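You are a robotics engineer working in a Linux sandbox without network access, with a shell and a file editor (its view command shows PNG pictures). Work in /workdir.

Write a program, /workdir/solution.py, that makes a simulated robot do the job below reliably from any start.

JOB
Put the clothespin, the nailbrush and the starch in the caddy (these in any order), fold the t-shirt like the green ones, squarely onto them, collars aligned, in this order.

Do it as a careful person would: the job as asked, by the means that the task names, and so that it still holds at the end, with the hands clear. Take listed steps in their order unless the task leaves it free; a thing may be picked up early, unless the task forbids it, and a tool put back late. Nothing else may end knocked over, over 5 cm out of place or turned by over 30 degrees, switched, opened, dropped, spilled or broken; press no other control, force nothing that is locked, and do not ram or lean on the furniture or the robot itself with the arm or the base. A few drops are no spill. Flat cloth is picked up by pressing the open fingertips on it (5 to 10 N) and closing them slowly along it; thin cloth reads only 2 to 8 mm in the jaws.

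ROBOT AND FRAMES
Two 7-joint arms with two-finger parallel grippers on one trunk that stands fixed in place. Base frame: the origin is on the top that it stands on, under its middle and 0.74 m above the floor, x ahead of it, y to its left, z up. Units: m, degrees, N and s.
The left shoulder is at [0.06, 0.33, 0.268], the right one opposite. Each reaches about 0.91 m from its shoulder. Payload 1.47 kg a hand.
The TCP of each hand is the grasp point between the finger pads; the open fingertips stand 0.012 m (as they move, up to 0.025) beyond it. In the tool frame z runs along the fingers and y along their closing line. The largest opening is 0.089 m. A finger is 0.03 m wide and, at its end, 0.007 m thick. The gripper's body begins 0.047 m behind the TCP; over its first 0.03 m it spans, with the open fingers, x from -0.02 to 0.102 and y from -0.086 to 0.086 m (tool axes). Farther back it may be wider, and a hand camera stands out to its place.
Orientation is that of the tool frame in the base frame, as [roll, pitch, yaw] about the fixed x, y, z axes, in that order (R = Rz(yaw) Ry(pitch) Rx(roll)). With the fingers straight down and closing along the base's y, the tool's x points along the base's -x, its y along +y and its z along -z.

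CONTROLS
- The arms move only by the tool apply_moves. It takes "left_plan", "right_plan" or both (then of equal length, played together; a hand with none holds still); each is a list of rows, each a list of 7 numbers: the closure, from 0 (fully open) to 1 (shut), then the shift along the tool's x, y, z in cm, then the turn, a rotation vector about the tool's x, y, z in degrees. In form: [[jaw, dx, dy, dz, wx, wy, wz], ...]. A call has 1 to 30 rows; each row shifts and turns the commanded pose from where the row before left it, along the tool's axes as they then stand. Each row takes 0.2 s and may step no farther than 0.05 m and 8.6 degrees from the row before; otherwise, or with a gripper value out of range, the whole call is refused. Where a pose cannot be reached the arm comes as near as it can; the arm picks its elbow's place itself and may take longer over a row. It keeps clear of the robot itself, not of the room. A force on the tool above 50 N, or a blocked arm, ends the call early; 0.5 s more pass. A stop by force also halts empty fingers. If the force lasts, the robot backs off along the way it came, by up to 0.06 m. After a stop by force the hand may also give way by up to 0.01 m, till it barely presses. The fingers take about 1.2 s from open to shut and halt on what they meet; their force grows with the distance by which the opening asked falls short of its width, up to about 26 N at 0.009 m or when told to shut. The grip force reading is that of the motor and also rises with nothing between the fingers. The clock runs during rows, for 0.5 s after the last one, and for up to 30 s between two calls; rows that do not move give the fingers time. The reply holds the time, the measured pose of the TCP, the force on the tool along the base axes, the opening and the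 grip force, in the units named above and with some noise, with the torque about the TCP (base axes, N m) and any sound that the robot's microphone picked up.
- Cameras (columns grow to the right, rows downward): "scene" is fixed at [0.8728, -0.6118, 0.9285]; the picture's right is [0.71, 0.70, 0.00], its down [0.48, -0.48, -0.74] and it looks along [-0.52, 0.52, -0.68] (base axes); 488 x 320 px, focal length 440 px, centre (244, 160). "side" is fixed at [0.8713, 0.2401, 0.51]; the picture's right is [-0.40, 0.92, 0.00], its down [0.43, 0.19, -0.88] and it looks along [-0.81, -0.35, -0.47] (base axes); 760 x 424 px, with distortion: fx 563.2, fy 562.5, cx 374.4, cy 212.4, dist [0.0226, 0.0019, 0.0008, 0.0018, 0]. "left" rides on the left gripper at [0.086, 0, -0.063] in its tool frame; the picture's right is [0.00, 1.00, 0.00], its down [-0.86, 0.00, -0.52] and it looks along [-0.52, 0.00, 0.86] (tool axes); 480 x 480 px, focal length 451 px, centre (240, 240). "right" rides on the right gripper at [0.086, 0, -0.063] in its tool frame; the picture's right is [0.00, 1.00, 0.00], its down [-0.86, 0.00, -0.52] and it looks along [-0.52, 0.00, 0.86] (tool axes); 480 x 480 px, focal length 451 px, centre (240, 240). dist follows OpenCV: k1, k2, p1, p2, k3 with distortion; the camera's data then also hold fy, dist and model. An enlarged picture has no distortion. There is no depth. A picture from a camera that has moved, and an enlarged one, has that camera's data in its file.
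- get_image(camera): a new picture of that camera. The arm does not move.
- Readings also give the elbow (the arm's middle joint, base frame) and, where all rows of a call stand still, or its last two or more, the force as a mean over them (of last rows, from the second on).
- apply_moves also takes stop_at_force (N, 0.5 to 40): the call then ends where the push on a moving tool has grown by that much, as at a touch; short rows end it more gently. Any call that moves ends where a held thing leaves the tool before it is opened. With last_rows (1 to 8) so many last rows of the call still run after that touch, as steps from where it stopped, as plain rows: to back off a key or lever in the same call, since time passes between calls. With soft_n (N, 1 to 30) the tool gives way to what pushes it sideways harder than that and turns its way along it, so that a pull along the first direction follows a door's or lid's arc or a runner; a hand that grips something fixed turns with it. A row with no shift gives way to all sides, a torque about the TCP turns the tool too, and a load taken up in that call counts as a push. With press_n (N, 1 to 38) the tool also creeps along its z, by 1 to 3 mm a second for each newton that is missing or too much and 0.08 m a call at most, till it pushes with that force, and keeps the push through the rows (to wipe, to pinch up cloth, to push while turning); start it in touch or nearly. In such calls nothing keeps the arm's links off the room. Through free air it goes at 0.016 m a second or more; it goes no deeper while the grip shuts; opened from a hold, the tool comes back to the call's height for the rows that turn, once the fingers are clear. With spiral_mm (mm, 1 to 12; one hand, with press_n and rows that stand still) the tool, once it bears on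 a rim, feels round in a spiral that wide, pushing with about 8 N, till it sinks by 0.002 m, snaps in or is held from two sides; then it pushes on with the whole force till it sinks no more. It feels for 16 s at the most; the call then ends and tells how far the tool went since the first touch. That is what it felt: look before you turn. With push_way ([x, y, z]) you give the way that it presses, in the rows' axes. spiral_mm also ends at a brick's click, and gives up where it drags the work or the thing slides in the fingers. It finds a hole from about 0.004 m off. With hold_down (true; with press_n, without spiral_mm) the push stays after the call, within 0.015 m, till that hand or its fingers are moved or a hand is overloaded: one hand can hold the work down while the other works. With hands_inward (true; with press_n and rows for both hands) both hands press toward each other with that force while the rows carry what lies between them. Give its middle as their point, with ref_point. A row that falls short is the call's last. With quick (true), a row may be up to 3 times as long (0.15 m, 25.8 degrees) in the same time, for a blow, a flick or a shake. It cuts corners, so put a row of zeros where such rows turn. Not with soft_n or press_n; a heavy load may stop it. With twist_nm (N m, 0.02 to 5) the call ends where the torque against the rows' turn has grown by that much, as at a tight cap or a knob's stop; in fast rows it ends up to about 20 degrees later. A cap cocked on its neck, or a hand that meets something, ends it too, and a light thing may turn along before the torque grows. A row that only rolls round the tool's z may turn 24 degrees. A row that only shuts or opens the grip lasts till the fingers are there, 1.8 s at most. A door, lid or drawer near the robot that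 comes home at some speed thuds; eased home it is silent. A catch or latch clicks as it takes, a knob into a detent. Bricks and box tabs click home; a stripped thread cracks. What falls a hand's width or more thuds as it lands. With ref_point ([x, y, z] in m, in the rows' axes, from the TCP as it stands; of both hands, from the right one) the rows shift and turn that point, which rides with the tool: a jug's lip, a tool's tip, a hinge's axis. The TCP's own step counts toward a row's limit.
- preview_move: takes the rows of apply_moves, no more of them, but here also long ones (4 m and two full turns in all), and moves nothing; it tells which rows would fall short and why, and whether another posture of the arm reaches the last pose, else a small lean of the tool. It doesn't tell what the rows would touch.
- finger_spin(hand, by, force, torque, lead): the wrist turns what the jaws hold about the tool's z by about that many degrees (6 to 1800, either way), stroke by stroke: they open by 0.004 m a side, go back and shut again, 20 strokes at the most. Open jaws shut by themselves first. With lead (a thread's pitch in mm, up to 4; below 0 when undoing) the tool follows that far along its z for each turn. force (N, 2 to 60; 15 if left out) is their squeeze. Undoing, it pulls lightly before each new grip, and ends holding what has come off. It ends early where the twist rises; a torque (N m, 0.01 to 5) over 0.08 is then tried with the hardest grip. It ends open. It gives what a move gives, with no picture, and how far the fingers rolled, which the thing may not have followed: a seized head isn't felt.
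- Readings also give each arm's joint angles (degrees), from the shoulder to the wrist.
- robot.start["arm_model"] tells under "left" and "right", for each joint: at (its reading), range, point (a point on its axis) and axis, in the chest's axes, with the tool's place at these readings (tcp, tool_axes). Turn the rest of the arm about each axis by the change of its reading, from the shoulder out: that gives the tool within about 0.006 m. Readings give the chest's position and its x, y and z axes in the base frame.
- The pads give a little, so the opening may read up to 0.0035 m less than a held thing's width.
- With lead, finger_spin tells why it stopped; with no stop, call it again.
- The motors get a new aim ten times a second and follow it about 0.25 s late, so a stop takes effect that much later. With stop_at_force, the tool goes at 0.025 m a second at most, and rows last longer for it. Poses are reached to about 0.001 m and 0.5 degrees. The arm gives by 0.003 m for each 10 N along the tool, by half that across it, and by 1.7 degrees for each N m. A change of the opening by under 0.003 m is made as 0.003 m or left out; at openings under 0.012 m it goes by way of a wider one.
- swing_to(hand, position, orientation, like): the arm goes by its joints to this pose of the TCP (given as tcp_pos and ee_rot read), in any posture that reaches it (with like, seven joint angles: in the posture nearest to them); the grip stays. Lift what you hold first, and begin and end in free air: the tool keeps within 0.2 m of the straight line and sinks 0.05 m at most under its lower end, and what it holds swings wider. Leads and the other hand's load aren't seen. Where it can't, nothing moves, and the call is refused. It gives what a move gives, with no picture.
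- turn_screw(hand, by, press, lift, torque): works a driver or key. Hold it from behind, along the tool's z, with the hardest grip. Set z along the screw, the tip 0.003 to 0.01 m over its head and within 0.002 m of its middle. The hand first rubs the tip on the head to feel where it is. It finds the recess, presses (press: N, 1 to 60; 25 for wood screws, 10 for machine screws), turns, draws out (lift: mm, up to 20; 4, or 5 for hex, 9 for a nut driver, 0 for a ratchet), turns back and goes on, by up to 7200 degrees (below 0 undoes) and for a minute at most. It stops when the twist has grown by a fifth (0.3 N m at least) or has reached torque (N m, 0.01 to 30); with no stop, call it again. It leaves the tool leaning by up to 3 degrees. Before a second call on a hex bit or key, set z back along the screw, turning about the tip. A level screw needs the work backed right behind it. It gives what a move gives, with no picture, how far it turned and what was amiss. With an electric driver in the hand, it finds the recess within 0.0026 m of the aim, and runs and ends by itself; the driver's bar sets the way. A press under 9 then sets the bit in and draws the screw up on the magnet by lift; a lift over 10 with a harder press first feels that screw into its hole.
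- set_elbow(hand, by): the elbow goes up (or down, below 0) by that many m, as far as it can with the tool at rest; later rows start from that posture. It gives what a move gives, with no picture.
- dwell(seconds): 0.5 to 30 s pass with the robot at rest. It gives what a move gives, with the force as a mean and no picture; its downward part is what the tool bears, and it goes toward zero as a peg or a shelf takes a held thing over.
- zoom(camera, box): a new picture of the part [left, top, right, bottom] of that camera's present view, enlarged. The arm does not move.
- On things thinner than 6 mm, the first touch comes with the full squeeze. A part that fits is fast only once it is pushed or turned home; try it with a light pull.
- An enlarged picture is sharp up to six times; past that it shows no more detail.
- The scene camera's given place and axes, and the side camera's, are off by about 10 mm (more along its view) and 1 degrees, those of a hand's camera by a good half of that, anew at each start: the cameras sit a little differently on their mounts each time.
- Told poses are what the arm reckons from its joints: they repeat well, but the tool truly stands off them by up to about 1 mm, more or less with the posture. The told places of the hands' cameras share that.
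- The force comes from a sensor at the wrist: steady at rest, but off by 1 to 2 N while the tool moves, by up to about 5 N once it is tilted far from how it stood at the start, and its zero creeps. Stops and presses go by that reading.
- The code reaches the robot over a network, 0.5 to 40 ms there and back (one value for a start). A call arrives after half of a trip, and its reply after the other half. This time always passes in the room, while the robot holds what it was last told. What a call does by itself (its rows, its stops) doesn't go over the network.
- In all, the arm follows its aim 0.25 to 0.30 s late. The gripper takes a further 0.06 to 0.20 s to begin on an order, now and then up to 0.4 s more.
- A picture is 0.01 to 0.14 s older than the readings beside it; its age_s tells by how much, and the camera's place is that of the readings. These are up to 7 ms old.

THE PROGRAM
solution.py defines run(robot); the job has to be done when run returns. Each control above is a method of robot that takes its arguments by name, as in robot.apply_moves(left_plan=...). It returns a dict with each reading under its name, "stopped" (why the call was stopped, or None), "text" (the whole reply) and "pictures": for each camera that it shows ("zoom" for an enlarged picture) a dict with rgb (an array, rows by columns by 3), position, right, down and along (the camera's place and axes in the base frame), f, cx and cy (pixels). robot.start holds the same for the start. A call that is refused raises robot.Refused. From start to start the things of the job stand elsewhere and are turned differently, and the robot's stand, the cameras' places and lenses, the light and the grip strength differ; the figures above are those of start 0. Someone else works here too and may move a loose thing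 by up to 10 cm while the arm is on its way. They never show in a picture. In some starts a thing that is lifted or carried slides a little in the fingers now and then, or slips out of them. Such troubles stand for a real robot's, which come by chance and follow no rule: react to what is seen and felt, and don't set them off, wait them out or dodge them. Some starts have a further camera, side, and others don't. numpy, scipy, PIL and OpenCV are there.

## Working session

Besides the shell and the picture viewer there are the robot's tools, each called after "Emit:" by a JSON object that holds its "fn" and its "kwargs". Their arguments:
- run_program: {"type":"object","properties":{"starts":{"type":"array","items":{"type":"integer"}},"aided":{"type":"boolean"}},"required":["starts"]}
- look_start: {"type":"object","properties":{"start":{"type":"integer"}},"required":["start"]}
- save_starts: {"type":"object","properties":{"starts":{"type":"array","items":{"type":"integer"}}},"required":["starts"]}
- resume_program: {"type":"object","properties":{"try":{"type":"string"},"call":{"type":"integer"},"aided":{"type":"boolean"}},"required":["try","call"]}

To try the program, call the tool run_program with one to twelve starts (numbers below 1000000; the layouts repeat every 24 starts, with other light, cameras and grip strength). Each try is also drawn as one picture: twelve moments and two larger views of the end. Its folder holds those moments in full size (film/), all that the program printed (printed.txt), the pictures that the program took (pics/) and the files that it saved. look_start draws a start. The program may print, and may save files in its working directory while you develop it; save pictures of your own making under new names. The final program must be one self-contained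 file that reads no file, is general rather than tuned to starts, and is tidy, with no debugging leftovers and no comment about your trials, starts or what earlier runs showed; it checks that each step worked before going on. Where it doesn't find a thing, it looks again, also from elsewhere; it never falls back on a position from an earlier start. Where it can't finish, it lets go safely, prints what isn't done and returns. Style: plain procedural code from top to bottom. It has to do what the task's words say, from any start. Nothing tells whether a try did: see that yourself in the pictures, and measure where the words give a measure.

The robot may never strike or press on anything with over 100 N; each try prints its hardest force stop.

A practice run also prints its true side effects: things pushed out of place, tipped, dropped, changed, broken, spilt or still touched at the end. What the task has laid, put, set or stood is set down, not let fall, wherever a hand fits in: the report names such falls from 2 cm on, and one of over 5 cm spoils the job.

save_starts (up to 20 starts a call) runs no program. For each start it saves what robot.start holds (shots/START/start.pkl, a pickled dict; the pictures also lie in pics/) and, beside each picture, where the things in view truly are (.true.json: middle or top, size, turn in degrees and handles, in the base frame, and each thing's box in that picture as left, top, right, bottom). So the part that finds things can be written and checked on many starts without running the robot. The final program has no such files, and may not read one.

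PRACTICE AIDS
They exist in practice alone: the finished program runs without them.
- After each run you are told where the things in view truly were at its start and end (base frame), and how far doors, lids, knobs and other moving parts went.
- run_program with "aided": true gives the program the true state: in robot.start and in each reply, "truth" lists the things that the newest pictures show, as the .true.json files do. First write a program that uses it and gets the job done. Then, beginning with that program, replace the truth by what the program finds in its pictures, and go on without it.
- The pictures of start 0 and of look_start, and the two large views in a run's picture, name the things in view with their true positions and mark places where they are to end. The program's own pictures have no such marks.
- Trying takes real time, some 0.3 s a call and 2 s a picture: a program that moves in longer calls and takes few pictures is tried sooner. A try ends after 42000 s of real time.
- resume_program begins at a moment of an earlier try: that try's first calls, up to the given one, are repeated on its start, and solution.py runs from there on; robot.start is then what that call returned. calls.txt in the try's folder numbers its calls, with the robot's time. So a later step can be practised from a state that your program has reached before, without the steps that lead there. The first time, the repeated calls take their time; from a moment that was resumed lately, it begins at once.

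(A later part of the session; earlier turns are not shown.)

```bash
cd /workdir; cat src/g_pile.py src/h_run.py src/dev.py src/x016.py
```

```text
# ---------------------------------------------------------------- onto the pile

PUSH_JAWS = 0.07
SPINE_GRIPS = {LEFT: (0.07, 8), RIGHT: (-0.07, -12)}  # each hand's place across the folded shirt, and its tilt


def follow_pile(near, covered):
    """Find the pile again close to a point, with the shirt on it or without. Gives the view."""
    view = look_down(LEFT, near, 0.5)
    mask = view["masks"]["pile"] | (shirt_mask(view) if covered else 0)
    patches = [patch for patch in outlines(view, mask, SIZE["pile"][2], bridge=0.016) if area_of(patch) > 0.025]
    if not patches:
        look_at_pile(PILE_LOOKOUTS)
        return view
    outline, before = min(patches, key=lambda patch: distance(patch.mean(0), near)), state["pile"]["frame"][2]
    angle = before + (angle_of(tightest_axis(outline)) - before + 45) % 90 - 45
    middle = box_along(outline, direction(angle))[0]
    state["pile"] = dict(middle=middle, axis=direction(angle), frame=np.append(middle - 0.109 * direction(angle), angle))
    log("pile now", middle.round(3), round(angle, 1), "aim", np.round(near, 3), state.get("greens"))  # DEV
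    return view


def push_pose(middle, facing, depth, slant, flip, tilt):
    """The left hand's pose with both fingertips against a side of the pile, or None where it has no such pose."""
    point = middle - direction(facing + slant) * (depth / 2 + 0.017) / np.cos(np.radians(slant))
    cramped = np.clip(0.225 - distance(point, SHOULDER[LEFT]), 0, 0.03) * unit(point - SHOULDER[LEFT])
    point = point + 0.5 * (cramped @ direction(facing + 90)) * direction(facing + 90)
    yaw, lean = wound(LEFT, point, facing + flip), tilt * direction(facing) - 200 * cramped
    try:
        pose = pose_at(LEFT, point, -0.0045 if tilt else -0.002, yaw, PUSH_JAWS, lean, leeway=6)
    except NotDone:
        return None
    rise = np.abs(direction(yaw - angle_of(pose[4:6]))) @ (0.015, 0.042) * np.sin(np.radians(np.hypot(*pose[4:6])))
    return changed(pose, rise) if 15 < yaw - bearing(LEFT, point) < 345 else None


def next_push(target, heading, obstacles, tilt, failed):
    """The first of a few straight pushes that take the pile to the target: its kind, its poses and the pile's shift."""
    pile = state["pile"]
    rim = evenly(footprint(pile, "pile"), 0.015) - pile["middle"]
    steered = pile["frame"][2] + np.clip((heading - pile["frame"][2] + 180) % 360 - 180, -6, 6) - 2

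    def crowding(middle):
        return max(0.06 - depth_in(state["table"], middle),
                   *(depths_in(obstacle, rim + middle).max() + 0.02 for obstacle in obstacles))

    allowed, order = max(0.0, crowding(pile["middle"])) + 0.002, itertools.count()
    queue, seen = [(0.0, 0, 0.0, pile["middle"], None)], set()
    while queue and len(seen) < 300:
        _, _, cost, middle, first = heapq.heappop(queue)
        if first and distance(middle, target) <= 0.018:
            return first
        if tuple(middle // 0.035) in seen:
            continue
        seen.add(tuple(middle // 0.035))
        for side, slant, flip in itertools.product(range(4), (0, -7, 7, -15, 15), (0, 180)):
            facing, poses = steered + 90 * side, []
            for length in np.arange(-0.03, 0.42, 0.015):
                shift = length * direction(facing + slant)
                poses.append(push_pose(middle + shift, facing, SIZE["pile"][side % 2], slant, flip, tilt))
                if poses[-1] is None or length > 0.01 and crowding(middle + shift) > allowed:
                    break
                if length > 0.01:
                    spent = cost + 1 + 0.005 * abs(slant) + length + (0 if first else 0.7 * failed.count((side, flip)))
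                    spent += 20 * max(0, 0.21 - distance(poses[0], SHOULDER[LEFT]))
                    left = distance(middle + shift, target)
                    heapq.heappush(queue, (spent + (left > 0.018) + 2 * left, next(order), spent, middle + shift,
                                           first or ((side, flip), poses[:], shift)))
    raise NotDone("there is no way to push the pile")


def push(poses, way):
    """Bring the fingers down beside the pile and go through the poses. True if nothing stopped them."""
    if not travel(LEFT, changed(poses[0], 0.13)):
        return False
    move({LEFT: changed(poses[0], 0.05)})
    move({LEFT: poses[0]}, stop_at_force=6)
    raised = pose_now(LEFT)[2] - poses[0][2]
    pushed = raised < 0.012 and move(*({LEFT: changed(pose, raised * (raised > 0.002))} for pose in poses[1:]))
    move({LEFT: changed(pose_now(LEFT), 0.004, shift=-0.025 * way)})
    return pushed


def push_pile(target, heading, bundle=None):
    """Slide the pile over the table to the target, past the folded shirt or else with the shirt on it."""
    covered, failed = bundle is None, []
    obstacles = robot_footprints() + ([] if covered else [bundle])
    for _ in range(8):
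        if distance(state["pile"]["middle"], target) < 0.027:
            return
        t0 = time.time()  # DEV
        kind, poses, shift = next_push(target, heading, obstacles, 13 if covered else 0, failed)
        log("push", shift.round(3), round((angle_of(shift) - state["pile"]["frame"][2]) % 360), round(time.time() - t0, 1))  # DEV
        if not push(poses, unit(shift)):
            failed.append(kind)
        follow_pile(state["pile"]["middle"] + shift, covered)
    raise NotDone("the pile does not slide to its place")


def spine_poses(frame, z, lean=0):
    """Poses of both shut hands close together across a frame, leaning apart."""
    return {hand: pose_at(hand, placed(frame, (0, across)), z, frame[2] + 270, 0, (-lean, -tilt) @ axes_of(frame))
            for hand, (across, tilt) in SPINE_GRIPS.items()}


def lay_on_pile(frame, outline):
    """Hang the folded shirt from its spine and lay it on the pile like a page, so that its front comes up."""
    pinch({hand: pinch_pose(hand, placed(frame, (0.01, across)), 0.014, frame[2] + 270, 0.04, tilt)
           for hand, (across, tilt) in SPINE_GRIPS.items()}, force=8)
    length = in_frame(frame, outline)[:, 0].max()
    hang = length - 0.031
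    end = np.append(placed(state["pile"]["frame"], (0.096 + length / 2 - hang, 0)), state["pile"]["frame"][2] % 360 - 181.8)
    log("lay", frame.round(3), round(length, 3), end.round(3))  # DEV

    def shifted(start, along):
        return np.append(placed(start, (along, 0)), start[2])

    lifted, above = shifted(frame, 0.11), shifted(end, -hang - 0.007)
    carry(spine_poses(shifted(frame, 0.037), 0.08),
          *(spine_poses(lifted + (above - lifted) * share, PILE_TOP + hang + 0.04) for share in np.linspace(0, 1, 5)))
    watch([*above[:2], 0.17], 0.2, "over")  # DEV
    carry(*(spine_poses(end + (above - end) * share, PILE_TOP + 0.016 + rise * hang, lean) for share, rise, lean in
            ((0.96, 0.85, 3), (0.72, 0.62, 11), (0.36, 0.32, 20), (0.11, 0.1, 25), (0, 0, 28))), step=0.03)
    release(HANDS)
    park(RIGHT)


def fault_on_pile():
    """What is amiss with the shirt on the pile, or None."""
    frame = state["pile"]["frame"]
    view = look_down(LEFT, state["pile"]["middle"], 0.5)
    outline = shirt_outline(view, PILE_TOP + 0.016, bridge=0.045)
    watch([*state["pile"]["middle"], 0.04], 0.17, "res")  # DEV
    suns = [patch.mean(0) for patch in outlines(view, view["masks"]["sun"], PILE_TOP + 0.03)
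            if outline is not None and area_of(patch) > 0.001 and depth_in(outline, patch.mean(0)) > 0.01]
    if not suns:
        return "the t-shirt's front does not show on the pile"
    local = in_frame(frame, evenly(outline, 0.002))
    beyond = np.array([FOLDED.min(0) - local.min(0), local.max(0) - FOLDED.max(0)]) - (0.005, 0.002)
    beside = local[np.abs(local[:, 0] - 0.1) < 0.085, 1]
    log("result", beyond.round(3).tolist(), "fill", round(area_of(outline) / np.prod(np.ptp(local, axis=0)), 3), "sun", in_frame(frame, suns[0]).round(3), "out", [len(s) and float(round(s.max() - np.median(s), 3)) for s in (beside[beside > 0], -beside[beside < 0])])  # DEV
    if max(np.abs(beyond).max(), np.abs(beyond.sum(0)).max()) > 0.025:
        return "the t-shirt's edges are off the pile's"
    sticks_out = max(side.max() - np.median(side) for side in (beside[beside > 0], -beside[beside < 0]))
    if sticks_out > 0.019 or area_of(outline) < 0.78 * np.prod(np.ptp(local, axis=0)):
        return "the t-shirt is not square"
    if abs(in_frame(frame, suns[0])[1]) > 0.025:
        return "the t-shirt's front is not in the middle"
    return None




# ---------------------------------------------------------------- the job

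DOCK = np.array([0.385, 0.3])  # about here both hands reach over the pile


def make_room():
    """Choose the working place and slide the caddy off it. Stops before that if the pile cannot be fetched."""
    next_push(DOCK, 180, robot_footprints(), 0, [])
    state["work"], shift = plan_room()
    log("room", state["work"].round(3), shift.round(3))  # DEV
    slide_caddy(state["caddy"]["middle"] + shift)


def bring_pile(frame, outline):
    """Only the left hand reaches the pile where it stands, so slide it next to the folded shirt."""
    look_at_pile([state["pile"]["middle"], *PILE_LOOKOUTS])
    pile = state["pile"]
    state.setdefault("pile home", (pile["middle"], pile["frame"][2]))
    breadth = (footprint(pile, "pile") - pile["middle"])[:, 1].max()
    bundle = footprint(dict(middle=placed(frame, (0.11, 0)), axis=direction(frame[2])), "pile")
    heading = np.clip(state["pile home"][1] % 360, 163, 197)
    push_pile(np.array([DOCK[0], outline[:, 1].max() + 0.07 + breadth]), heading, bundle)


def clear_pile():
    """Take the shirt off the pile if it lies there, and slide the pile back to where it stood."""
    put_down()
    if "pile home" in state:
        outline = overview()[1]
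        for _ in range(3):
            if depths_in(footprint(state["pile"], "pile"), outline).max() < 0:
                break
            fetch_shirt(outline)
            outline = overview()[1]
        look_at_pile([state["pile"]["middle"], *PILE_LOOKOUTS])
        push_pile(*state["pile home"], hull_of(outline)[::15])


def stack_shirt():
    """Fold the shirt onto the pile, anew where it comes out badly. Gives what is amiss in the end, or None."""
    state["holds left"] = 16
    for tries_left in (2, 1, 0):
        try:
            frame, outline = fold_shirt()
            watch([*outline.mean(0), 0.02], 0.17)  # DEV
            tag("dock")  # DEV
            bring_pile(frame, outline)
            tag("lay")  # DEV
            lay_on_pile(frame, outline)
        except NotDone as mishap:
            fault = str(mishap)
        else:
            fault = fault_on_pile()
            log("fault", fault)  # DEV
            fault = "forced" if V.pop("redo", False) else None if V.get("keep") else fault  # DEV
            if fault is None or tries_left == 0:
                tag("home")  # DEV
                push_pile(*state["pile home"])
                return fault
        tag("undo")  # DEV
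        clear_pile()
    return fault


def let_go():
    """Lower whatever the hands still hold until it bears, and take them out of the way."""
    for hand in HANDS:
        if opening_of(hand) > state["opening"][hand] + 0.002:
            move({hand: changed(pose_now(hand), -tips_now(hand)[2])}, stop_at_force=5)
            release([hand])
        park(hand)


def attempt(step, *arguments):
    """Do a step. Gives what is amiss after it, or None."""
    try:
        return step(*arguments)
    except (NotDone, state["robot"].Refused) as mishap:
        log(traceback.format_exc())  # DEV
        let_go()
        return str(mishap)
    except (Exception, SystemExit):  # DEV
        log(traceback.format_exc())  # DEV
        state["stop"] = True; return "dev"  # DEV


def run(robot):
    state.clear()
    state.update(robot=robot, readings=robot.start, opening={hand: MAX_OPENING for hand in HANDS},
                 mount={hand: np.zeros(6) for hand in HANDS}, greys={hand: np.zeros((0, 3)) for hand in HANDS})
    variants(robot)  # DEV
    tag("survey")  # DEV
    fault = attempt(survey)
    tag("items")  # DEV
    fault = fault or attempt(fill_caddy)
    if fault:
        print(f"Not done: the caddy is not filled and the t-shirt is not folded, since {fault}.")
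        return
    home = state["caddy"]["middle"]
    tag("room")  # DEV
    fault = attempt(make_room) or attempt(stack_shirt)
    if fault:
        print(f"Not done: the t-shirt does not lie neatly on the pile in its place, since {fault}.")
    tag("back")  # DEV
    if state.get("stop"): return  # DEV
    if not fault: fault_on_pile()  # DEV
    park(LEFT)
    fault = attempt(slide_caddy, home)
    if fault:
        print(f"Not done: the caddy is not back in its place, since {fault}.")
    park(RIGHT)
import os, pickle, time, traceback
def log(*a):
    with open('log.txt','a') as f: print(*a,file=f)
def startno(): return int(os.getcwd().split('start')[-1].split('_')[0])
def truth(name='yellow t-shirt'):
    return state.setdefault('truth',{}).get(name)
def keep_truth(r):
    for t in r.get('truth') or []: state.setdefault('truth',{})[t['name']]=t
    g=[(t['centre'],t['yaw']) for t in r.get('truth') or [] if 'green' in t['name']]
    if g: state['greens']=g
def report(r,hs,n):
    t=time.time(); dt=t-state.get('clock',t); state['clock']=t
    log(f"  [{state.get('tag','')}] rows {n} t {r['time_s']} real {dt:.0f}",*[f"{h[0]} {tips_now(h).round(3).tolist()} {pose_now(h)[3:6].round().astype(int).tolist()} F{r[h+'_ft_force']} o{r[h+'_opening']} g{r[h+'_gripper_force']} e{r[h+'_elbow'][0]:.2f}" for h in hs],r['stopped'] or '',*[l[:260] for l in r['text'].split('\n') if 'short' in l or 'sound' in l.lower()])
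def save(r,name):
    state['n']=state.get('n',0)+1
    pickle.dump(dict(r,state={k:v for k,v in state['readings'].items() if k not in('pictures','truth','arm_model')},mount=state['mount']),open(f"{state['n']:02d}_{state.get('tag','')}_{name}.pkl",'wb'))
class Spy:
    def __init__(s,r): s.r=r
    def __getattr__(s,k): return getattr(s.r,k)
    def get_image(s,camera):
        r=s.r.get_image(camera=camera); keep_truth(r); save(r,camera); return r
def _told(s,*a): Exception.__init__(s,*a); log("NOTDONE",*a) if "does not reach" not in a[0] or state.get("tag") not in ("dock","home","room","undo") else 0
NotDone.__init__=_told
def watch(c,half,name=''):
    for cam in ('scene','side'):
        p=state['robot'].start['pictures'].get(cam)
        if p is None: continue
        d=np.array(c)-p['position']; z=d@p['along']; u=d@p['right']/z*p['f']+p['cx']; v=d@p['down']/z*p['f']+p['cy']; k=half/z*p['f']
        H,W=p['rgb'].shape[:2]; box=[int(max(0,u-k)),int(max(0,v-k)),int(min(W,u+k)),int(min(H,v+k))]
        if box[2]-box[0]>20 and box[3]-box[1]>20:
            try: r=state['robot'].zoom(camera=cam,box=box); keep_truth(r); save(r,name+cam)
            except state['robot'].Refused as e: log('refused',e)
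def tag(t): state['tag']=t
V = {}
def variants(robot):
    keep_truth(robot.start); state["t0"] = time.time(); state["robot"] = Spy(robot)
    V.update(limit=5200, redo=False, keep=True)
    log(V)
```

```bash
cd /workdir; cat src/e_shapes.py src/d_items.py
```

```text
# ---------------------------------------------------------------- shapes of the shirt and the pile
# A frame is [x, y, angle]. A shirt's frame stands on the middle of its near end and points to the collar.

def mirrored(half):
    half = np.array(half)
    return np.vstack([half * (1, -1), half[::-1]])


FLAT = mirrored([(0, 0.156), (0.24, 0.161), (0.228, 0.2), (0.312, 0.253), (0.379, 0.135), (0.412, 0.066),
                 (0.425, 0.053), (0.414, 0.01)])
FOLDED = mirrored([(0, 0.084), (0.198, 0.092), (0.208, 0.06), (0.218, 0.05), (0.208, 0.01)])


def axes_of(frame):
    return np.array([direction(frame[2]), direction(frame[2] + 90)])


def placed(frame, points):
    return frame[:2] + np.asarray(points) @ axes_of(frame)


def in_frame(frame, points):
    return (points - frame[:2]) @ axes_of(frame).T


def evenly(outline, step):
    """The outline, anticlockwise, as points at equal steps."""
    if cv2.contourArea(np.float32(outline), True) < 0:
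        outline = outline[::-1]
    ring = np.vstack([outline, outline[:1]])
    gone = np.append(0, np.cumsum(np.linalg.norm(np.diff(ring, axis=0), axis=1)))
    return np.column_stack([np.interp(np.arange(0, gone[-1], step), gone, ring[:, k]) for k in (0, 1)])


def gaps_to(polygon, points):
    """Distances of the points from the polygon's edge."""
    edges = np.roll(polygon, -1, 0) - polygon
    offsets = points[:, None] - polygon
    share = np.clip((offsets * edges).sum(2) / ((edges ** 2).sum(1) + 1e-12), 0, 1)
    return np.linalg.norm(offsets - share[..., None] * edges, axis=2).min(1)


def depths_in(convex, points):
    """How deep the points lie in an anticlockwise convex polygon, below zero outside."""
    inward = np.array([left_of(unit(edge)) for edge in np.roll(convex, -1, 0) - convex])
    return (points @ inward.T - (convex * inward).sum(1)).min(1)


def fit_frame(outline, shape, guess):
    """The frame near the guess in which the shape matches the outline, and the mean gap that is left."""
    points, frame = evenly(outline, 0.006), np.array(guess, float)
    for softness in (0.02, 0.004):
        frame = least_squares(lambda f: gaps_to(shape, in_frame(f, points)), frame, loss="cauchy",
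                              f_scale=softness, x_scale=(0.01, 0.01, 3)).x
    return frame, gaps_to(shape, in_frame(frame, points)).mean()


def folded_frame(outline):
    """The frame of a folded shirt, told by the collar's two tips."""
    middle, axis = box_along(outline, tightest_axis(outline))[0], angle_of(tightest_axis(outline))
    guesses = [(*(middle - 0.109 * direction(turn)), turn) for turn in axis + np.arange(0, 360, 90)]
    return np.array(min(guesses, key=lambda guess: fit_frame(outline, FOLDED, guess)[1]))


def covered_share(outline, frame, along, across):
    """How much of a rectangle in the frame lies within the outline."""
    spots = placed(frame, list(itertools.product(np.linspace(*along, 14), np.linspace(*across, 14))))
    return np.mean([depth_in(outline, spot) > 0 for spot in spots])


def last_inside(outline, point, way):
    """Where the line from a point within the outline leaves it."""
    while depth_in(outline, point) > 0:
        point = point + 0.001 * way
    return point


def neck_of(outline, frame):
    """The point midway between the collar's two tips, or None where they do not stand out."""
    local = in_frame(frame, evenly(outline, 0.001))
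    acrosses = np.arange(-0.12, 0.1201, 0.002)
    reach = np.array([local[np.abs(local[:, 1] - across) < 0.004, 0].max(initial=-1) for across in acrosses])
    reach = np.maximum(reach, reach.max() - 0.04)
    rises = sum(np.roll(reach, 25 * side) - (np.roll(reach, 13 * side) + np.roll(reach, 35 * side)) / 2 for side in (1, -1))
    rises = np.where(np.abs(acrosses) < 0.051, gaussian_filter1d(rises, 1.5), 0)
    k = rises.argmax()
    return placed(frame, ((reach[k - 25] + reach[k + 25]) / 2, acrosses[k])) if rises[k] > 0.011 else None


def toward(frame, neck):
    """The frame turned so that it points at the neck."""
    return frame if neck is None else np.append(frame[:2], angle_of(neck - frame[:2]))


def on_near_end(outline, frame):
    """The frame moved to the middle of the outline's near end."""
    inside = placed(frame, (in_frame(frame, outline)[:, 0].min() + 0.05, 0))
    ahead, left = axes_of(frame)
    middle = (last_inside(outline, inside, left) + last_inside(outline, inside, -left)) / 2
    ends = [last_inside(outline, middle + across * left, -ahead) for across in (-0.055, -0.03, 0.03, 0.055)]
    return np.append(np.mean(ends, axis=0), frame[2])


def inward_at(outline, tip):
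    """The direction from a corner into the cloth, and the share of a small disc round it that is cloth."""
    disc = [radius * direction(turn) for radius in (0.012, 0.019, 0.025) for turn in range(0, 360, 6)]
    cloth = [step for step in disc if depth_in(outline, tip + step) > 0]
    return unit(np.sum(cloth, axis=0) if cloth else outline.mean(0) - tip), len(cloth) / len(disc)


def stitch_scores(view, points):
    """For points of an outline, a millimetre apart, how dark a line of stitches runs 12 mm inside it."""
    ahead = np.roll(points, -12, 0) - np.roll(points, 12, 0)
    inward = ahead[:, ::-1] * (-1, 1) / np.linalg.norm(ahead, axis=1)[:, None]
    band = points + np.arange(0, 0.02, 0.001)[:, None, None] * inward
    place, axes = camera(view)
    rays = (np.dstack([band, np.full(band.shape[:2], 0.004)]) - place) @ axes
    pixels = np.float32(rays[..., :2] / rays[..., 2:] * view["f"] + (view["cx"] - 0.5, view["cy"] - 0.5))
    light = cv2.remap(np.log(np.float32(view["rgb"][..., 1]) + 5), pixels, None, cv2.INTER_CUBIC)
    light = uniform_filter1d(light, 50, axis=1, mode="wrap")
    return np.max([np.minimum(light[k - 5:k - 3].mean(0), light[k + 4:k + 6].mean(0)) - light[k - 1:k + 2].mean(0)
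                   for k in range(9, 14)], axis=0)


def stitched_edges(view, outline):
    """The outline's runs without a sharp turn, anticlockwise, as (start, end, length, stitch score)."""
    points = evenly(gaussian_filter1d(outline, 1.5, axis=0, mode="wrap"), 0.001)
    scores, edges = stitch_scores(view, points), []
    corners = cv2.approxPolyDP(np.float32(points * 1000), 4, True)[:, 0] / 1000
    corners = sorted(np.linalg.norm(points - corner, axis=1).argmin() for corner in corners)
    for first, last in itertools.permutations(corners, 2):
        run = np.arange(first, last + len(points) * (last < first) + 1) % len(points)
        if 70 < len(run) < 335 and len(run) < 1150 * distance(points[first], points[last]):
            slopes = np.unwrap(angle_of((points[run[20:]] - points[run[:-20]]).T), period=360)
            if np.abs(slopes[20:] - slopes[:-20]).max() < 28 and np.ptp(slopes) < 50:
                edges.append((points[first], points[last], len(run) / 1000, np.median(scores[run][20:-20])))
    return edges


def find_hem(view, outline):
    """The two ends of the hem where it is a part of the outline, or None."""
    hems = [(a, b) for a, b, length, score in stitched_edges(view, outline)
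            if length > 0.25 and score > (0.018 if 0.295 < length < 0.325 else 0.03)]
    return max(hems, key=lambda ends: distance(*ends), default=None)


def hull_of(outline):
    return evenly(cv2.convexHull(np.float32(outline))[:, 0], 0.002)


def corners_of(outline):
    return cv2.convexHull(cv2.approxPolyDP(np.float32(outline * 1000), 4, True))[:, 0] / 1000


def cuff_edges(view, outline):
    return [(a, b) for a, b, length, score in stitched_edges(view, outline) if length < 0.103 and 0.035 < score < 0.115]


def find_cuffs(view, outline):
    """The corner of a sleeve that sticks out and the corner farthest from it, which is the other cuff's, or None."""
    def hemmed_in(ends):
        frame, width = np.append(ends[0], angle_of(ends[1] - ends[0])), distance(*ends)
        return sum(covered_share(outline, frame, (start, start + 0.015), (0.015, 0.035))
                   for start in (-0.027, width + 0.012))

    cuff = min((ends for ends in cuff_edges(view, outline) if hemmed_in(ends) < 0.7), key=hemmed_in, default=())
    pairs = [pair for pair in itertools.product(cuff, corners_of(outline)) if distance(*pair) > 0.3]
    return max(pairs, key=lambda pair: distance(*pair), default=None)


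def free_corners(view, outline, just_held):
    """The outline's corners, first those that are sharp, end a cuff and have not just been held."""
    cuff_ends = [end for ends in cuff_edges(view, outline) for end in ends]
    return sorted(corners_of(outline), key=lambda corner: (
        inward_at(outline, corner)[1] + 0.25 * distance(corner, SHOULDER[RIGHT])
        - 0.15 * any(distance(corner, end) < 0.012 for end in cuff_ends)
        + 0.25 * any(distance(corner, point) < 0.07 for point in just_held)))


def shows_print(view):
    return bool([found for found in outlines(view, view["masks"]["teal"], 0.004)
                 if area_of(found) > 0.002 and depth_in(shirt_outline(view), found.mean(0)) > 0])


# ---------------------------------------------------------------- room to work in

def table_outline(views):
    patches = [outlines(view, cv2.erode(view["masks"]["table"], np.ones((5, 5))), 0.0) for view in views]
    points = np.vstack([patch for found in patches for patch in found if area_of(patch) > 0.02])
    return cv2.approxPolyDP(cv2.convexHull(np.float32(points * 1000)), 3, True)[:, 0] / 1000


def footprint(thing, name):
    corners = np.array([(1, 1), (-1, 1), (-1, -1), (1, -1)]) * SIZE[name][:2] / 2
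    return placed(np.append(thing["middle"], angle_of(thing["axis"])), corners)


def robot_footprints():
    ring = np.array([direction(turn) for turn in range(0, 360, 20)])
    return [MAST + 0.05 * ring, *(base + 0.065 * ring for base in SHOULDER.values())]


def plan_room():
    """Where the spread shirt lies best, and the shift of the caddy that makes room for it."""
    table, bases = state["table"], np.array([SHOULDER[LEFT], SHOULDER[RIGHT]])
    fixed = [footprint(state["pile"], "pile"), *robot_footprints()]
    rim, caddy_rim = evenly(FLAT, 0.02), evenly(footprint(state["caddy"], "caddy"), 0.03)
    swept_area = np.vstack([rim, rim + (0.06, 0), *(rim[::3] * (1, share) for share in (0.2, 0.45, 0.7))])

    def faults(plan):
        caddy = footprint(state["caddy"], "caddy") + plan[3:]
        cloth, swept = placed(plan, rim), placed(plan, swept_area)
        hem = placed(plan, [(0.012, across) for across in (0.14, 0.06, -0.06, -0.14)])
        cuffs = placed(plan, [(0.3, 0.25), (0.3, -0.25)])
        return np.maximum(0, np.concatenate([
            depths_in(caddy, swept) + 0.03,
            0.1 * (depths_in(caddy, swept) + 0.075),
            *(depths_in(obstacle, swept) + 0.02 for obstacle in fixed),
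            *(3 * (depths_in(obstacle, caddy_rim + plan[3:]) + 0.025) for obstacle in fixed),
            3 * (0.015 - depths_in(table, caddy)),
            0.5 * (0.015 - depths_in(table, cloth)),
            3 * (0.03 - depths_in(table, np.vstack([hem, cuffs]))),
            4 * (0.13 - np.linalg.norm(hem - MAST, axis=1)),
            0.1 * (0.17 - np.linalg.norm(hem - MAST, axis=1)),
            2 * (0.16 - np.linalg.norm(hem[[0, -1]] - bases, axis=1)),
            [0.007 * abs(plan[2]), 0.15 * abs(plan[1]), 0.015 * np.linalg.norm(plan[3:])]]))

    fits = [least_squares(faults, (0.13, 0.01, 1, *shift), x_scale=(0.01, 0.01, 3, 0.01, 0.01), max_nfev=40)
            for shift in ((0, -0.01), (-0.05, -0.12), (0, -0.25))]
    plan = min(fits, key=lambda fit: fit.cost).x
    return plan[:3], plan[3:]
# ---------------------------------------------------------------- the three things and the caddy

# Each thing's place in the caddy (along and across it), the side of it that the jaws span,
# and how far from its middle it is taken.
SLOTS = {
    "nailbrush": ((-0.027, -0.026), 0.030, 0.015),
    "clothespin": ((-0.024, 0.028), 0.022, 0.015),
    "starch": ((0.045, 0.0), 0.066, 0.0),
}
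LOOKOUTS = [(0.38, -0.15), (0.38, -0.45), (0.42, 0.05)]
PILE_LOOKOUTS = [(0.33, 0.3), (0.25, 0.58), (-0.05, 0.58)]


def look_from(point):
    travel(RIGHT, eye_pose(RIGHT, point, 0.58, 270))
    return look(RIGHT)


def search(name, near, tries):
    """Look for a thing from above, first from the lookout nearest to a point, and at each try from elsewhere."""
    for point in sorted(LOOKOUTS, key=lambda lookout: distance(lookout, near)):
        found = find_thing(look_from(point + min(0.06, 0.03 * tries) * direction(110 * tries)), name, slack=0.016)
        if found:
            return found
    return None


def slot_in(caddy, name):
    """The thing's place in the caddy and the hand's yaw there, with the camera away from the shoulder."""
    outward = caddy["axis"] * np.sign(caddy["axis"] @ (caddy["middle"] - SHOULDER[RIGHT]))
    along, across = SLOTS[name][0]
    point = caddy["middle"] + along * outward + across * left_of(outward)
    return point, wound(RIGHT, point, angle_of(-outward))


def grip_pose(name, middle, yaw, z, opening, tilt):
    point = middle - SLOTS[name][2] * direction(yaw)
    return pose_at(RIGHT, point, z + 0.015 * np.sin(np.radians(tilt)), yaw, opening, tilt * direction(yaw))


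def holds(name):
    return opening_of(RIGHT) > SLOTS[name][1] - 0.012


def nudge(name, middle):
    """Draw a thing that leaves no room for the fingers away from the caddy, with the fingertips on its top."""
    top = changed(pose_now(RIGHT), opening=0)
    top[:3] = *middle, SIZE[name][2] + TIP
    move({RIGHT: changed(pose_now(RIGHT), 0.04)}, {RIGHT: changed(top, 0.06)})
    move({RIGHT: changed(top, 0.01)})
    move({RIGHT: changed(top, -0.006)}, stop_at_force=3)
    move({RIGHT: changed(pose_now(RIGHT), shift=0.03 * unit(middle - state["caddy"]["middle"]))}, step=0.008, press_n=3)


def pick(name, thing, tilt):
    """Take the thing, looking at it again on the way down. True if it is in the hand."""
    span = SLOTS[name][1]
    wide = span + 0.02
    for z in (0.16, 0.06, 0.06, 0.06):
        yaw = angle_of(thing["axis"]) + (90 if name == "starch" else 0)
        yaw += half_turns(RIGHT, [(thing["middle"], yaw)])
        aim = thing["middle"]
        move({RIGHT: pose_at(RIGHT, aim, z, yaw, wide)}, step=0.12)
        thing = find_thing(look(RIGHT), name, slack=0.028)
        if thing is None:
            return False
        if z < 0.1 and distance(thing["middle"], aim) < 0.006:
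            break
    yaw += (angle_of(thing["axis"]) + (90 if name == "starch" else 0) - yaw + 90) % 180 - 90
    log("pick", name, thing["middle"].round(4), round(angle_of(thing["axis"]), 1), truth(name))  # DEV
    low = grip_pose(name, thing["middle"], yaw, 0.003 if span < 0.05 else 0.0, wide, tilt)
    move({RIGHT: changed(low, 0.035)})
    if move({RIGHT: low}, stop_at_force=8):
        move({RIGHT: changed(low, opening=span - 0.005 if name == "starch" else 0)})
    else:
        nudge(name, thing["middle"])
    move({RIGHT: changed(pose_now(RIGHT), 0.1)})
    return state["opening"][RIGHT] < wide and holds(name)


def set_in(name, caddy, tilt):
    """Lower the held thing into the caddy until it stands, and let go. True if it was set down there."""
    point, yaw = slot_in(caddy, name)
    shut = state["opening"][RIGHT]
    floor = 0.004 + (0.003 if SLOTS[name][1] < 0.05 else 0.0)
    for shift in ((0, 0), (0.01, 0), (-0.01, 0), (0, 0.01), (0, -0.01), None):
        aim = caddy["middle"] if shift is None else point + shift[0] * direction(yaw) + shift[1] * direction(yaw + 90)
        low = grip_pose(name, aim, yaw, floor - 0.001, shut, tilt)
        if tips_now(RIGHT)[2] > 0.08:
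            move({RIGHT: changed(low, 0.1)})
        move({RIGHT: changed(low, 0.052)})
        if not holds(name):
            return False
        move({RIGHT: low}, stop_at_force=5)
        if pose_now(RIGHT)[2] < low[2] + 0.013 or shift is None:
            break
        move({RIGHT: changed(pose_now(RIGHT), 0.02)})
    here = changed(pose_now(RIGHT), opening=opening_of(RIGHT) + 0.008)
    move({RIGHT: here}, {RIGHT: here}, {RIGHT: changed(here, 0.1)})
    return True


def look_at_caddy(near=None):
    """Find the caddy again, and name the things that do not show in it."""
    for point in (state["caddy"]["middle"] if near is None else near, *LOOKOUTS):
        view = look_from((max(point[0], 0.33), point[1]))
        caddy = find_thing(view, "caddy")
        if caddy:
            state["caddy"] = caddy
            inside = {name: sum(area_of(patch) for patch in outlines(view, view["masks"][name], 0.025, 0.008)
                                if depth_in(footprint(caddy, "caddy"), patch.mean(0)) > 0.008) for name in SLOTS}
            log("inside", {name: round(inside[name] / SIZE[name][0] / SIZE[name][1], 2) for name in SLOTS})  # DEV
            return [name for name in SLOTS if inside[name] < 0.15 * SIZE[name][0] * SIZE[name][1]]
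    raise NotDone("the caddy is not to be seen")


def fill_caddy():
    """Put the things in one by one, each until it shows in the caddy or is gone from the table."""
    missing = look_at_caddy()
    for name in SLOTS:
        set_down = False
        for tries in itertools.count():
            thing = name in missing and search(name, state["caddy"]["middle"] + (0.1, 0), tries)
            if name not in missing or set_down and not thing:
                break
            if tries == 6:
                raise NotDone(f"the {name} is not in the caddy")
            tilt = 15 if distance(state["caddy"]["middle"], SHOULDER[RIGHT]) < 0.24 else 0
            set_down = thing and pick(name, thing, tilt) and set_in(name, state["caddy"], tilt)
            missing = look_at_caddy()


def slide_caddy(target):
    """Take the caddy by the rim of a wall and slide it over the table to the target."""
    for _ in range(4):
        caddy = state["caddy"]
        shift = target - caddy["middle"]
        if np.linalg.norm(shift) < 0.012:
            return
        walls = [(caddy["middle"] + side * (size / 2 - 0.002) * axis, axis) for side in (1, -1)
                 for size, axis in zip(SIZE["caddy"], (caddy["axis"], left_of(caddy["axis"])))]
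        point, across = max(walls, key=lambda wall: min(distance(wall[0] + k * shift, SHOULDER[RIGHT]) for k in (0, 1)))
        yaw = angle_of(across) + 90
        yaw += half_turns(RIGHT, [(point, yaw), (point + shift, yaw)])
        low = pinch_pose(RIGHT, point, 0.033, yaw, 0.03)
        travel(RIGHT, changed(low, 0.1))
        move({RIGHT: changed(low, 0.02)})
        if move({RIGHT: low}, stop_at_force=5):
            move({RIGHT: changed(low, opening=0)})
            move({RIGHT: changed(low, 0.001, 0, shift)}, step=0.015)
        here = changed(pose_now(RIGHT), opening=0.024)
        move({RIGHT: here}, {RIGHT: changed(here, 0.1)})
        look_at_caddy(target)
        log("slid", target.round(3), state["caddy"]["middle"].round(3), truth("caddy"))  # DEV
    raise NotDone("the caddy does not slide to its place")


def look_at_pile(points):
    """Find the pile from above one of the points, and its frame from right above it."""
    for point in points:
        pile = find_thing(look_down(LEFT, point, 0.5), "pile", slack=0.035)
        if pile and distance(pile["middle"], point) > 0.04:
            pile = find_thing(look_down(LEFT, pile["middle"], 0.5), "pile", slack=0.035)
        if pile:
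            state["pile"] = dict(pile, frame=folded_frame(pile["outline"]))
            log("pile", state["pile"]["frame"].round(3), pile["middle"].round(3), round(pile["misfit"], 3), truth("folded green t-shirt"))  # DEV
            return
    raise NotDone("the pile is not to be seen")


def survey():
    """Look over the table with both hand cameras, calibrate them, and find the caddy and the pile."""
    move({LEFT: eye_pose(LEFT, (0.38, 0.55), 0.58, 90), RIGHT: eye_pose(RIGHT, (0.38, -0.15), 0.58, 270)}, step=0.12)
    views = [look(LEFT), look(RIGHT)]
    move({LEFT: eye_pose(LEFT, (0.36, 0.15), 0.6, 90), RIGHT: eye_pose(RIGHT, (0.38, -0.45), 0.58, 270)}, step=0.12)
    views += [look(LEFT), look(RIGHT)]
    heaps = [outline for outline in (shirt_outline(view, 0.02) for view in views) if outline is not None]
    heap = max(heaps, key=area_of).mean(0) if heaps else (0, 0)
    spots = {LEFT: np.array([max(heap[0], 0.33), max(heap[1], 0.1)]), RIGHT: np.array([0.38, min(heap[1] - 0.3, -0.2)])}
    for yaw in (90, 180, 270):
        move({hand: pose_at(hand, spot - 0.08 * direction(yaw), 0.26, wound(hand, spot, yaw), MAX_OPENING)
              for hand, spot in spots.items()}, step=0.12)
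        views += [look(LEFT), look(RIGHT)]
    calibrate(views)
    state["table"] = table_outline(views[:4])
    caddies, piles = ([found for found in (find_thing(view, name, 0.035) for view in views[:4]) if found]
                      for name in ("caddy", "pile"))
    state["caddy"] = min(caddies, key=lambda found: found["misfit"], default=dict(middle=np.array(LOOKOUTS[0])))
    look_at_pile([pile["middle"] for pile in piles] + PILE_LOOKOUTS)
    park(LEFT)
```

```bash
cd /workdir; grep -n -E "swung|e-0\.(09|1)" runs/016_start704/log.txt | cut -c1-260 | tail -120
```

```text
8:  swung left [-24. -10.   0. 110.   0.  80.  88.] [-43.1, -31.9, 12.6, 123.3, -23.7, 82.8, 81.3] 14.5  [-0.     0.001  0.    -0.196 -0.045 -0.339]
10:  swung left [-19. -10.   0. 110.   0.  80. -79.] [-1.4, -22.7, -16.0, 135.6, -6.4, 66.5, -73.6] 18.4  [-0.    -0.001  0.     0.1    0.014 -0.223]
11:  swung right [  5. -10.   0. 110.   0.  80. -85.] [22.2, -35.6, -10.1, 113.3, 24.2, 93.8, -72.9] 19.8  [ 0.    -0.     0.    -0.172  0.003  0.   ]
13:  swung right [  2. -10.   0. 110.   0.  80. -88.] [22.9, -26.9, -14.2, 106.5, 24.2, 93.8, -77.1] 20.8  [ 0.    -0.     0.001 -0.117 -0.207  0.001]
21:  [items] rows 5 t 30.4 real 7 r [0.22, -0.161, 0.107] [180, 0, 0] F[-0.4, 0.2, -0.5] o0.0301 g26.5 e-0.13 
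22:  [items] rows 2 t 31.5 real 5 r [0.222, -0.163, 0.058] [180, 0, 0] F[0.1, 0.0, -0.2] o0.0301 g26.5 e-0.10 
24:  [items] rows 5 t 36.2 real 6 r [0.221, -0.162, 0.106] [180, 0, 0] F[-0.4, 0.0, 0.0] o0.0381 g0.1 e-0.13 
25:  [items] rows 1 t 37.0 real 2 r [0.221, -0.162, 0.14] [180, 0, 0] F[0.1, -0.1, 0.2] o0.0381 g0.0 e-0.14 
26:  swung right [  5. -10.   0. 110.   0.  80. -85.] [21.9, -35.6, -9.9, 113.3, 24.4, 93.7, -73.2] 39.7  [ 0.001 -0.     0.    -0.028  0.105  0.1  ]
29:  swung right [  2. -10.   0. 110.   0.  80. -88.] [22.6, -26.9, -14.0, 106.7, 24.3, 93.6, -77.4] 42.1  [ 0.001 -0.     0.     0.    -0.     0.1  ]
42:  swung right [  5. -10.   0. 110.   0.  80. -85.] [22.2, -35.5, -10.0, 113.2, 24.2, 93.8, -73.1] 63.2  [ 0.    -0.    -0.     0.128 -0.159 -0.2  ]
45:  swung right [  2. -10.   0. 110.   0.  80. -88.] [22.9, -27.1, -14.1, 106.7, 24.1, 93.5, -77.2] 66.4  [ 0. -0.  0.  0. -0.  0.]
58:  swung right [  5. -10.   0. 110.   0.  80. -85.] [22.2, -35.7, -10.0, 113.4, 24.3, 93.5, -73.2] 86.1  [ 0.001 -0.     0.     0.117  0.207  0.101]
62:  swung right [ 38. -10.   0. 110.   0.  80. -52.] [70.5, -30.7, -31.5, 152.4, -18.8, 55.8, -36.8] 89.8  [ 0.     0.    -0.     0.212 -0.001  0.1  ]
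69:  swung right [ -30.  -10.    0.  110.    0.   80. -120.] [-0.9, -28.2, -19.8, 103.5, 21.5, 111.8, -101.2] 101.5  [ 0.     0.    -0.     0.027 -0.105 -0.3  ]
73:  swung right [-19. -10.   0. 110.   0.  80. -79.] [-2.1, -22.3, -15.4, 135.2, -6.1, 66.9, -74.0] 104.6  [ 0.     0.     0.001  0.    -0.21   0.237]
74:  swung left [ 23. -10.   0. 110.   0.  80. -67.] [44.1, -26.5, -12.8, 94.4, 20.3, 94.1, -53.6] 107.0  [ 0.     0.001 -0.    -0.051 -0.028 -0.   ]
77:  swung left [-19. -10.   0. 110.   0.  80. -79.] [-1.9, -22.8, -15.4, 135.6, -6.6, 66.5, -73.5] 109.7  [ 0.    -0.001  0.001 -0.1    0.037  0.137]
78:  swung right [ 57. -10.   0. 110.   0.  80. -96.] [55.2, 18.2, 2.3, 104.2, -0.9, 57.7, -95.2] 112.4  [ 0.001 -0.001 -0.     0.1    0.044 -0.134]
86:  swung left [ 43. -10.   0. 110.   0.  80. -56.] [40.2, -2.7, 2.6, 131.0, 0.4, 51.5, -56.3] 127.6  [ 0.001  0.001 -0.    -0.031  0.052 -0.312]
98:  swung right [-19. -10.   0. 110.   0.  80. -79.] [-2.0, -22.7, -15.3, 135.6, -6.3, 66.5, -73.6] 147.2  [ 0.     0.001  0.    -0.1    0.05   0.087]
101:  swung left [ 23. -10.   0. 110.   0.  80. -67.] [44.2, -26.5, -12.7, 94.5, 20.3, 94.0, -53.6] 152.3  [-0.    -0.001 -0.001 -0.151 -0.082  0.1  ]
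105:  swung left [ 30. -10.   0. 110.   0.  80. -39.] [-7.1, -51.3, 37.7, 162.4, 41.4, 62.2, -69.2] 156.0  [-0.     0.001 -0.001 -0.025 -0.243  0.07 ]
106:  [hem1] rows 1 t 157.3 real 11 l [0.289, 0.162, 0.119] [111, 4, -9] F[0.1, -0.6, 0.6] o0.0339 g0.0 e-0.13 
107:  swung right [ 38. -10.   0. 110.   0.  80. -72.] [9.0, -7.7, 30.2, 136.2, 17.5, 48.6, -83.0] 159.8  [ 0.    -0.001 -0.    -0.017  0.078  0.082]
116:  swung right [-19. -10.   0. 110.   0.  80. -79.] [-1.8, -22.7, -15.7, 135.6, -6.5, 66.4, -73.7] 181.1  [ 0. -0.  0.  0.  0. -0.]
119:  swung left [ 23. -10.   0. 110.   0.  80. -67.] [44.2, -26.5, -12.7, 94.2, 20.2, 94.1, -53.3] 185.9  [0.    0.    0.001 0.149 0.08  0.1  ]
124:  swung left [ 24. -10.   0. 110.   0.  80.  19.] [26.1, -2.1, -2.7, 130.3, 0.2, 52.0, 18.7] 189.7  [-0.     0.    -0.    -0.044 -0.307 -0.075]
126:  swung right [ 79. -10.   0. 110.   0.  80.  84.] [80.1, 6.1, -1.2, 120.6, 0.1, 53.3, 83.5] 194.8  [-0.    -0.     0.     0.055 -0.    -0.   ]
133:  swung left [ 28. -10.   0. 110.   0.  80.  23.] [17.6, -3.5, 8.0, 132.7, -26.5, 62.3, 35.7] 207.5  [ 0.001 -0.001  0.001  0.     0.     0.   ]
136:  swung right [-19. -10.   0. 110.   0.  80. -79.] [-2.0, -22.6, -15.7, 135.5, -6.3, 66.7, -73.6] 213.0  [-0.001 -0.001  0.    -0.4   -0.071  0.274]
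139:  swung left [ 23. -10.   0. 110.   0.  80. -67.] [44.4, -26.7, -12.7, 94.6, 20.1, 93.7, -53.5] 217.6  [-0.     0.     0.    -0.14   0.284 -0.001]
145:  swung left [ 81. -10.   0. 110.   0.  80.  76.] [76.2, -0.4, 4.5, 128.4, -0.3, 52.1, 76.6] 222.3  [-0.     0.    -0.     0.185  0.207  0.085]
147:  swung right [ 21. -10.   0. 110.   0.  80.  26.] [18.9, -12.9, 2.3, 141.6, 0.5, 51.5, 25.2] 226.6  [ 0.     0.     0.    -0.015 -0.115 -0.192]
154:  swung right [-19. -10.   0. 110.   0.  80. -79.] [-1.8, -22.6, -15.7, 135.5, -6.5, 66.6, -73.6] 243.5  [ 0.    -0.    -0.    -0.1   -0.087  0.05 ]
157:  swung left [ 23. -10.   0. 110.   0.  80. -67.] [44.4, -26.4, -12.9, 94.1, 20.2, 94.3, -53.3] 248.3  [-0.     0.     0.     0.021 -0.079  0.1  ]
164:  swung left [ 69. -10.   0. 110.   0.  80. 117.] [23.6, -63.5, 42.9, 164.1, 54.4, 77.8, 79.7] 253.1  [ 0.     0.001 -0.    -0.033  0.    -0.134]
165:  [cross] rows 1 t 254.4 real 15 l [0.096, 0.064, 0.122] [229, -10, -11] F[0.5, -0.7, 0.5] o0.0339 g0.0 e-0.18 
166:  swung right [ 75. -10.   0. 110.   0.  80. 131.] [36.6, -48.3, 40.2, 160.8, 49.0, 60.7, 97.9] 258.5  [-0.     0.     0.     0.14   0.05   0.035]
167:  [cross] rows 1 t 259.8 real 18 r [0.085, -0.024, 0.122] [124, -9, 12] F[0.2, -0.2, 0.1] o0.0339 g0.1 e-0.11 
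173:  swung right [-19. -10.   0. 110.   0.  80. -79.] [-1.6, -22.7, -15.8, 135.5, -6.6, 66.5, -73.7] 277.9  [ 0.    -0.     0.     0.1   -0.05  -0.087]
176:  swung left [ 23. -10.   0. 110.   0.  80. -67.] [43.9, -26.3, -12.6, 94.1, 20.5, 94.2, -53.5] 283.8  [ 0.    -0.    -0.    -0.007 -0.184  0.1  ]
180:  swung left [ -65.  -10.    0.  110.    0.   80. -152.] [-62.8, 9.7, -3.8, 76.8, 15.8, 121.2, -149.3] 288.4  [-0.001  0.    -0.    -0.06  -0.208 -0.109]
183:  swung left [-66. -10.   0. 110.   0.  80.  39.] [-55.5, 2.5, -10.5, 124.9, 0.5, 52.5, 38.5] 293.2  [ 0.     0.     0.    -0.2   -0.026  0.097]
190:  swung left [ 29. -10.   0. 110.   0.  80. 140.] [-4.7, -9.3, 30.8, 98.3, -17.3, 111.6, 132.9] 307.4  [ 0.001 -0.    -0.    -0.11   0.333 -0.192]
193:  swung left [ 42. -10.   0. 110.   0.  80. 129.] [2.3, -27.9, 39.9, 149.4, 30.8, 52.1, 106.9] 310.8  [ 0.    -0.     0.    -0.173 -0.018  0.101]
195:  swung right [ 42. -10.   0. 110.   0.  80. -45.] [0.7, -33.6, 42.0, 152.9, 40.1, 51.7, -72.4] 314.0  [ 0.     0.    -0.    -0.183  0.137 -0.008]
203:  swung right [-19. -10.   0. 110.   0.  80. -79.] [-2.4, -22.8, -15.0, 135.9, -6.5, 66.3, -73.4] 331.6  [-0.001 -0.001 -0.001 -0.3   -0.015 -0.223]
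205:  swung left [ 29. -10.   0. 110.   0.  80. 140.] [-3.6, -9.5, 29.9, 98.5, -17.4, 111.8, 133.4] 334.5  [-0.     0.    -0.     0.267  0.191 -0.139]
210:  swung left [ 32. -10.   0. 110.   0.  80. -39.] [17.0, -1.1, 14.7, 127.7, -9.1, 63.5, -35.5] 340.6  [-0.    -0.     0.    -0.314  0.161  0.053]
217:  swung left [ -71.  -10.    0.  110.    0.   80. -139.] [-43.0, -4.2, -27.9, 93.7, 19.7, 112.8, -134.1] 354.7  [-0.     0.     0.001  0.281  0.058  0.023]
221:  swung left [-86. -10.   0. 110.   0.  80. 112.] [-126.4, -65.9, 36.8, 165.5, 42.3, 84.4, 79.4] 361.3  [ 0.     0.    -0.    -0.109 -0.027  0.29 ]
226:  [home] rows 1 t 370.5 real 55 l [0.145, 0.535, 0.003] [378, 13, 4] F[0.3, -0.7, 0.5] o0.07 g0.0 e-0.11 
227:  [home] rows 2 t 372.6 real 14 l [0.126, 0.523, 0.013] [378, 7, 2] F[0.6, -0.3, 0.1] o0.07 g0.1 e-0.15 stopped in row 2 (left hand): the arm was blocked (forearm on something outside); the commanded pose is now the measured one
228:  swung left [-38. -10.   0. 110.   0.  80. 153.] [-1.7, 7.8, -38.8, 81.3, -12.2, 119.2, 145.7] 375.3  [ 0.    -0.     0.     0.024 -0.227  0.128]
231:  swung left [-38. -10.   0. 110.   0.  80. 153.] [-1.7, 6.4, -38.9, 82.6, -12.3, 119.1, 146.3] 377.5  [ 0.001 -0.    -0.    -0.193  0.032 -0.163]
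233:  swung left [-19. -10.   0. 110.   0.  80. -79.] [-0.8, -22.9, -16.4, 135.7, -6.9, 66.4, -73.1] 382.7  [ 0.    -0.     0.     0.1    0.173  0.1  ]
234:  swung right [  3. -10.   0. 110.   0.  80. -86.] [48.4, -60.9, -41.7, 162.9, -37.3, 74.2, -53.0] 384.4  [-0.001  0.    -0.001  0.18  -0.001 -0.1  ]
241:  swung right [  5. -10.   0. 110.   0.  80. -85.] [21.8, -35.8, -9.7, 113.4, 24.3, 93.6, -72.9] 397.0  [-0.    -0.     0.001 -0.155  0.264 -0.101]
245:  swung right [-19. -10.   0. 110.   0.  80. -79.] [1.7, -22.9, -18.8, 135.4, -7.8, 66.7, -72.5] 399.8  [ 0.    -0.    -0.     0.    -0.173  0.1  ]
```

```bash
cd /workdir; ls runs/016_start704 | head -100; ls runs/016_start704/film; cat runs/016_start704/calls.txt | head -20
```

```text
01_survey_left.pkl
02_survey_right.pkl
03_survey_left.pkl
04_survey_right.pkl
05_survey_left.pkl
06_survey_right.pkl
07_survey_left.pkl
08_survey_right.pkl
09_survey_left.pkl
10_survey_right.pkl
11_survey_left.pkl
12_items_right.pkl
13_items_right.pkl
14_items_right.pkl
15_items_right.pkl
16_items_right.pkl
17_items_right.pkl
18_items_right.pkl
19_items_right.pkl
20_items_right.pkl
21_items_right.pkl
22_items_right.pkl
23_items_right.pkl
24_items_right.pkl
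25_room_right.pkl
26_o0_left.pkl
27_ends0_left.pkl
28_o1_left.pkl
29_o2_left.pkl
30_side1_left.pkl
31_side2_left.pkl
32_cross_left.pkl
33_cross_scene.pkl
34_cross_side.pkl
35_dock_left.pkl
36_dock_left.pkl
37_lay_overscene.pkl
38_lay_overside.pkl
39_lay_left.pkl
40_lay_resscene.pkl
41_lay_resside.pkl
42_home_left.pkl
43_home_left.pkl
44_back_left.pkl
45_back_resside.pkl
46_back_right.pkl
calls.txt
film
film.png
log.txt
pics
printed.txt
solution.py
00_0s.png
01_26s.png
02_42s.png
03_65s.png
04_86s.png
05_112s.png
06_135s.png
07_176s.png
08_219s.png
09_278s.png
10_326s.png
11_400s.png
1 2.2 s apply_moves
2 2.3 s get_image
3 2.4 s get_image
4 4.8 s apply_moves
5 4.8 s get_image
6 4.9 s get_image
7 8.5 s apply_moves
8 8.5 s get_image
9 8.6 s get_image
10 10.3 s apply_moves
11 10.3 s get_image
12 10.4 s get_image
13 12.0 s apply_moves
14 12.0 s get_image
15 12.1 s get_image
16 14.5 s swing_to
17 14.6 s get_image
18 18.4 s swing_to
19 19.8 s swing_to
20 19.9 s get_image
```

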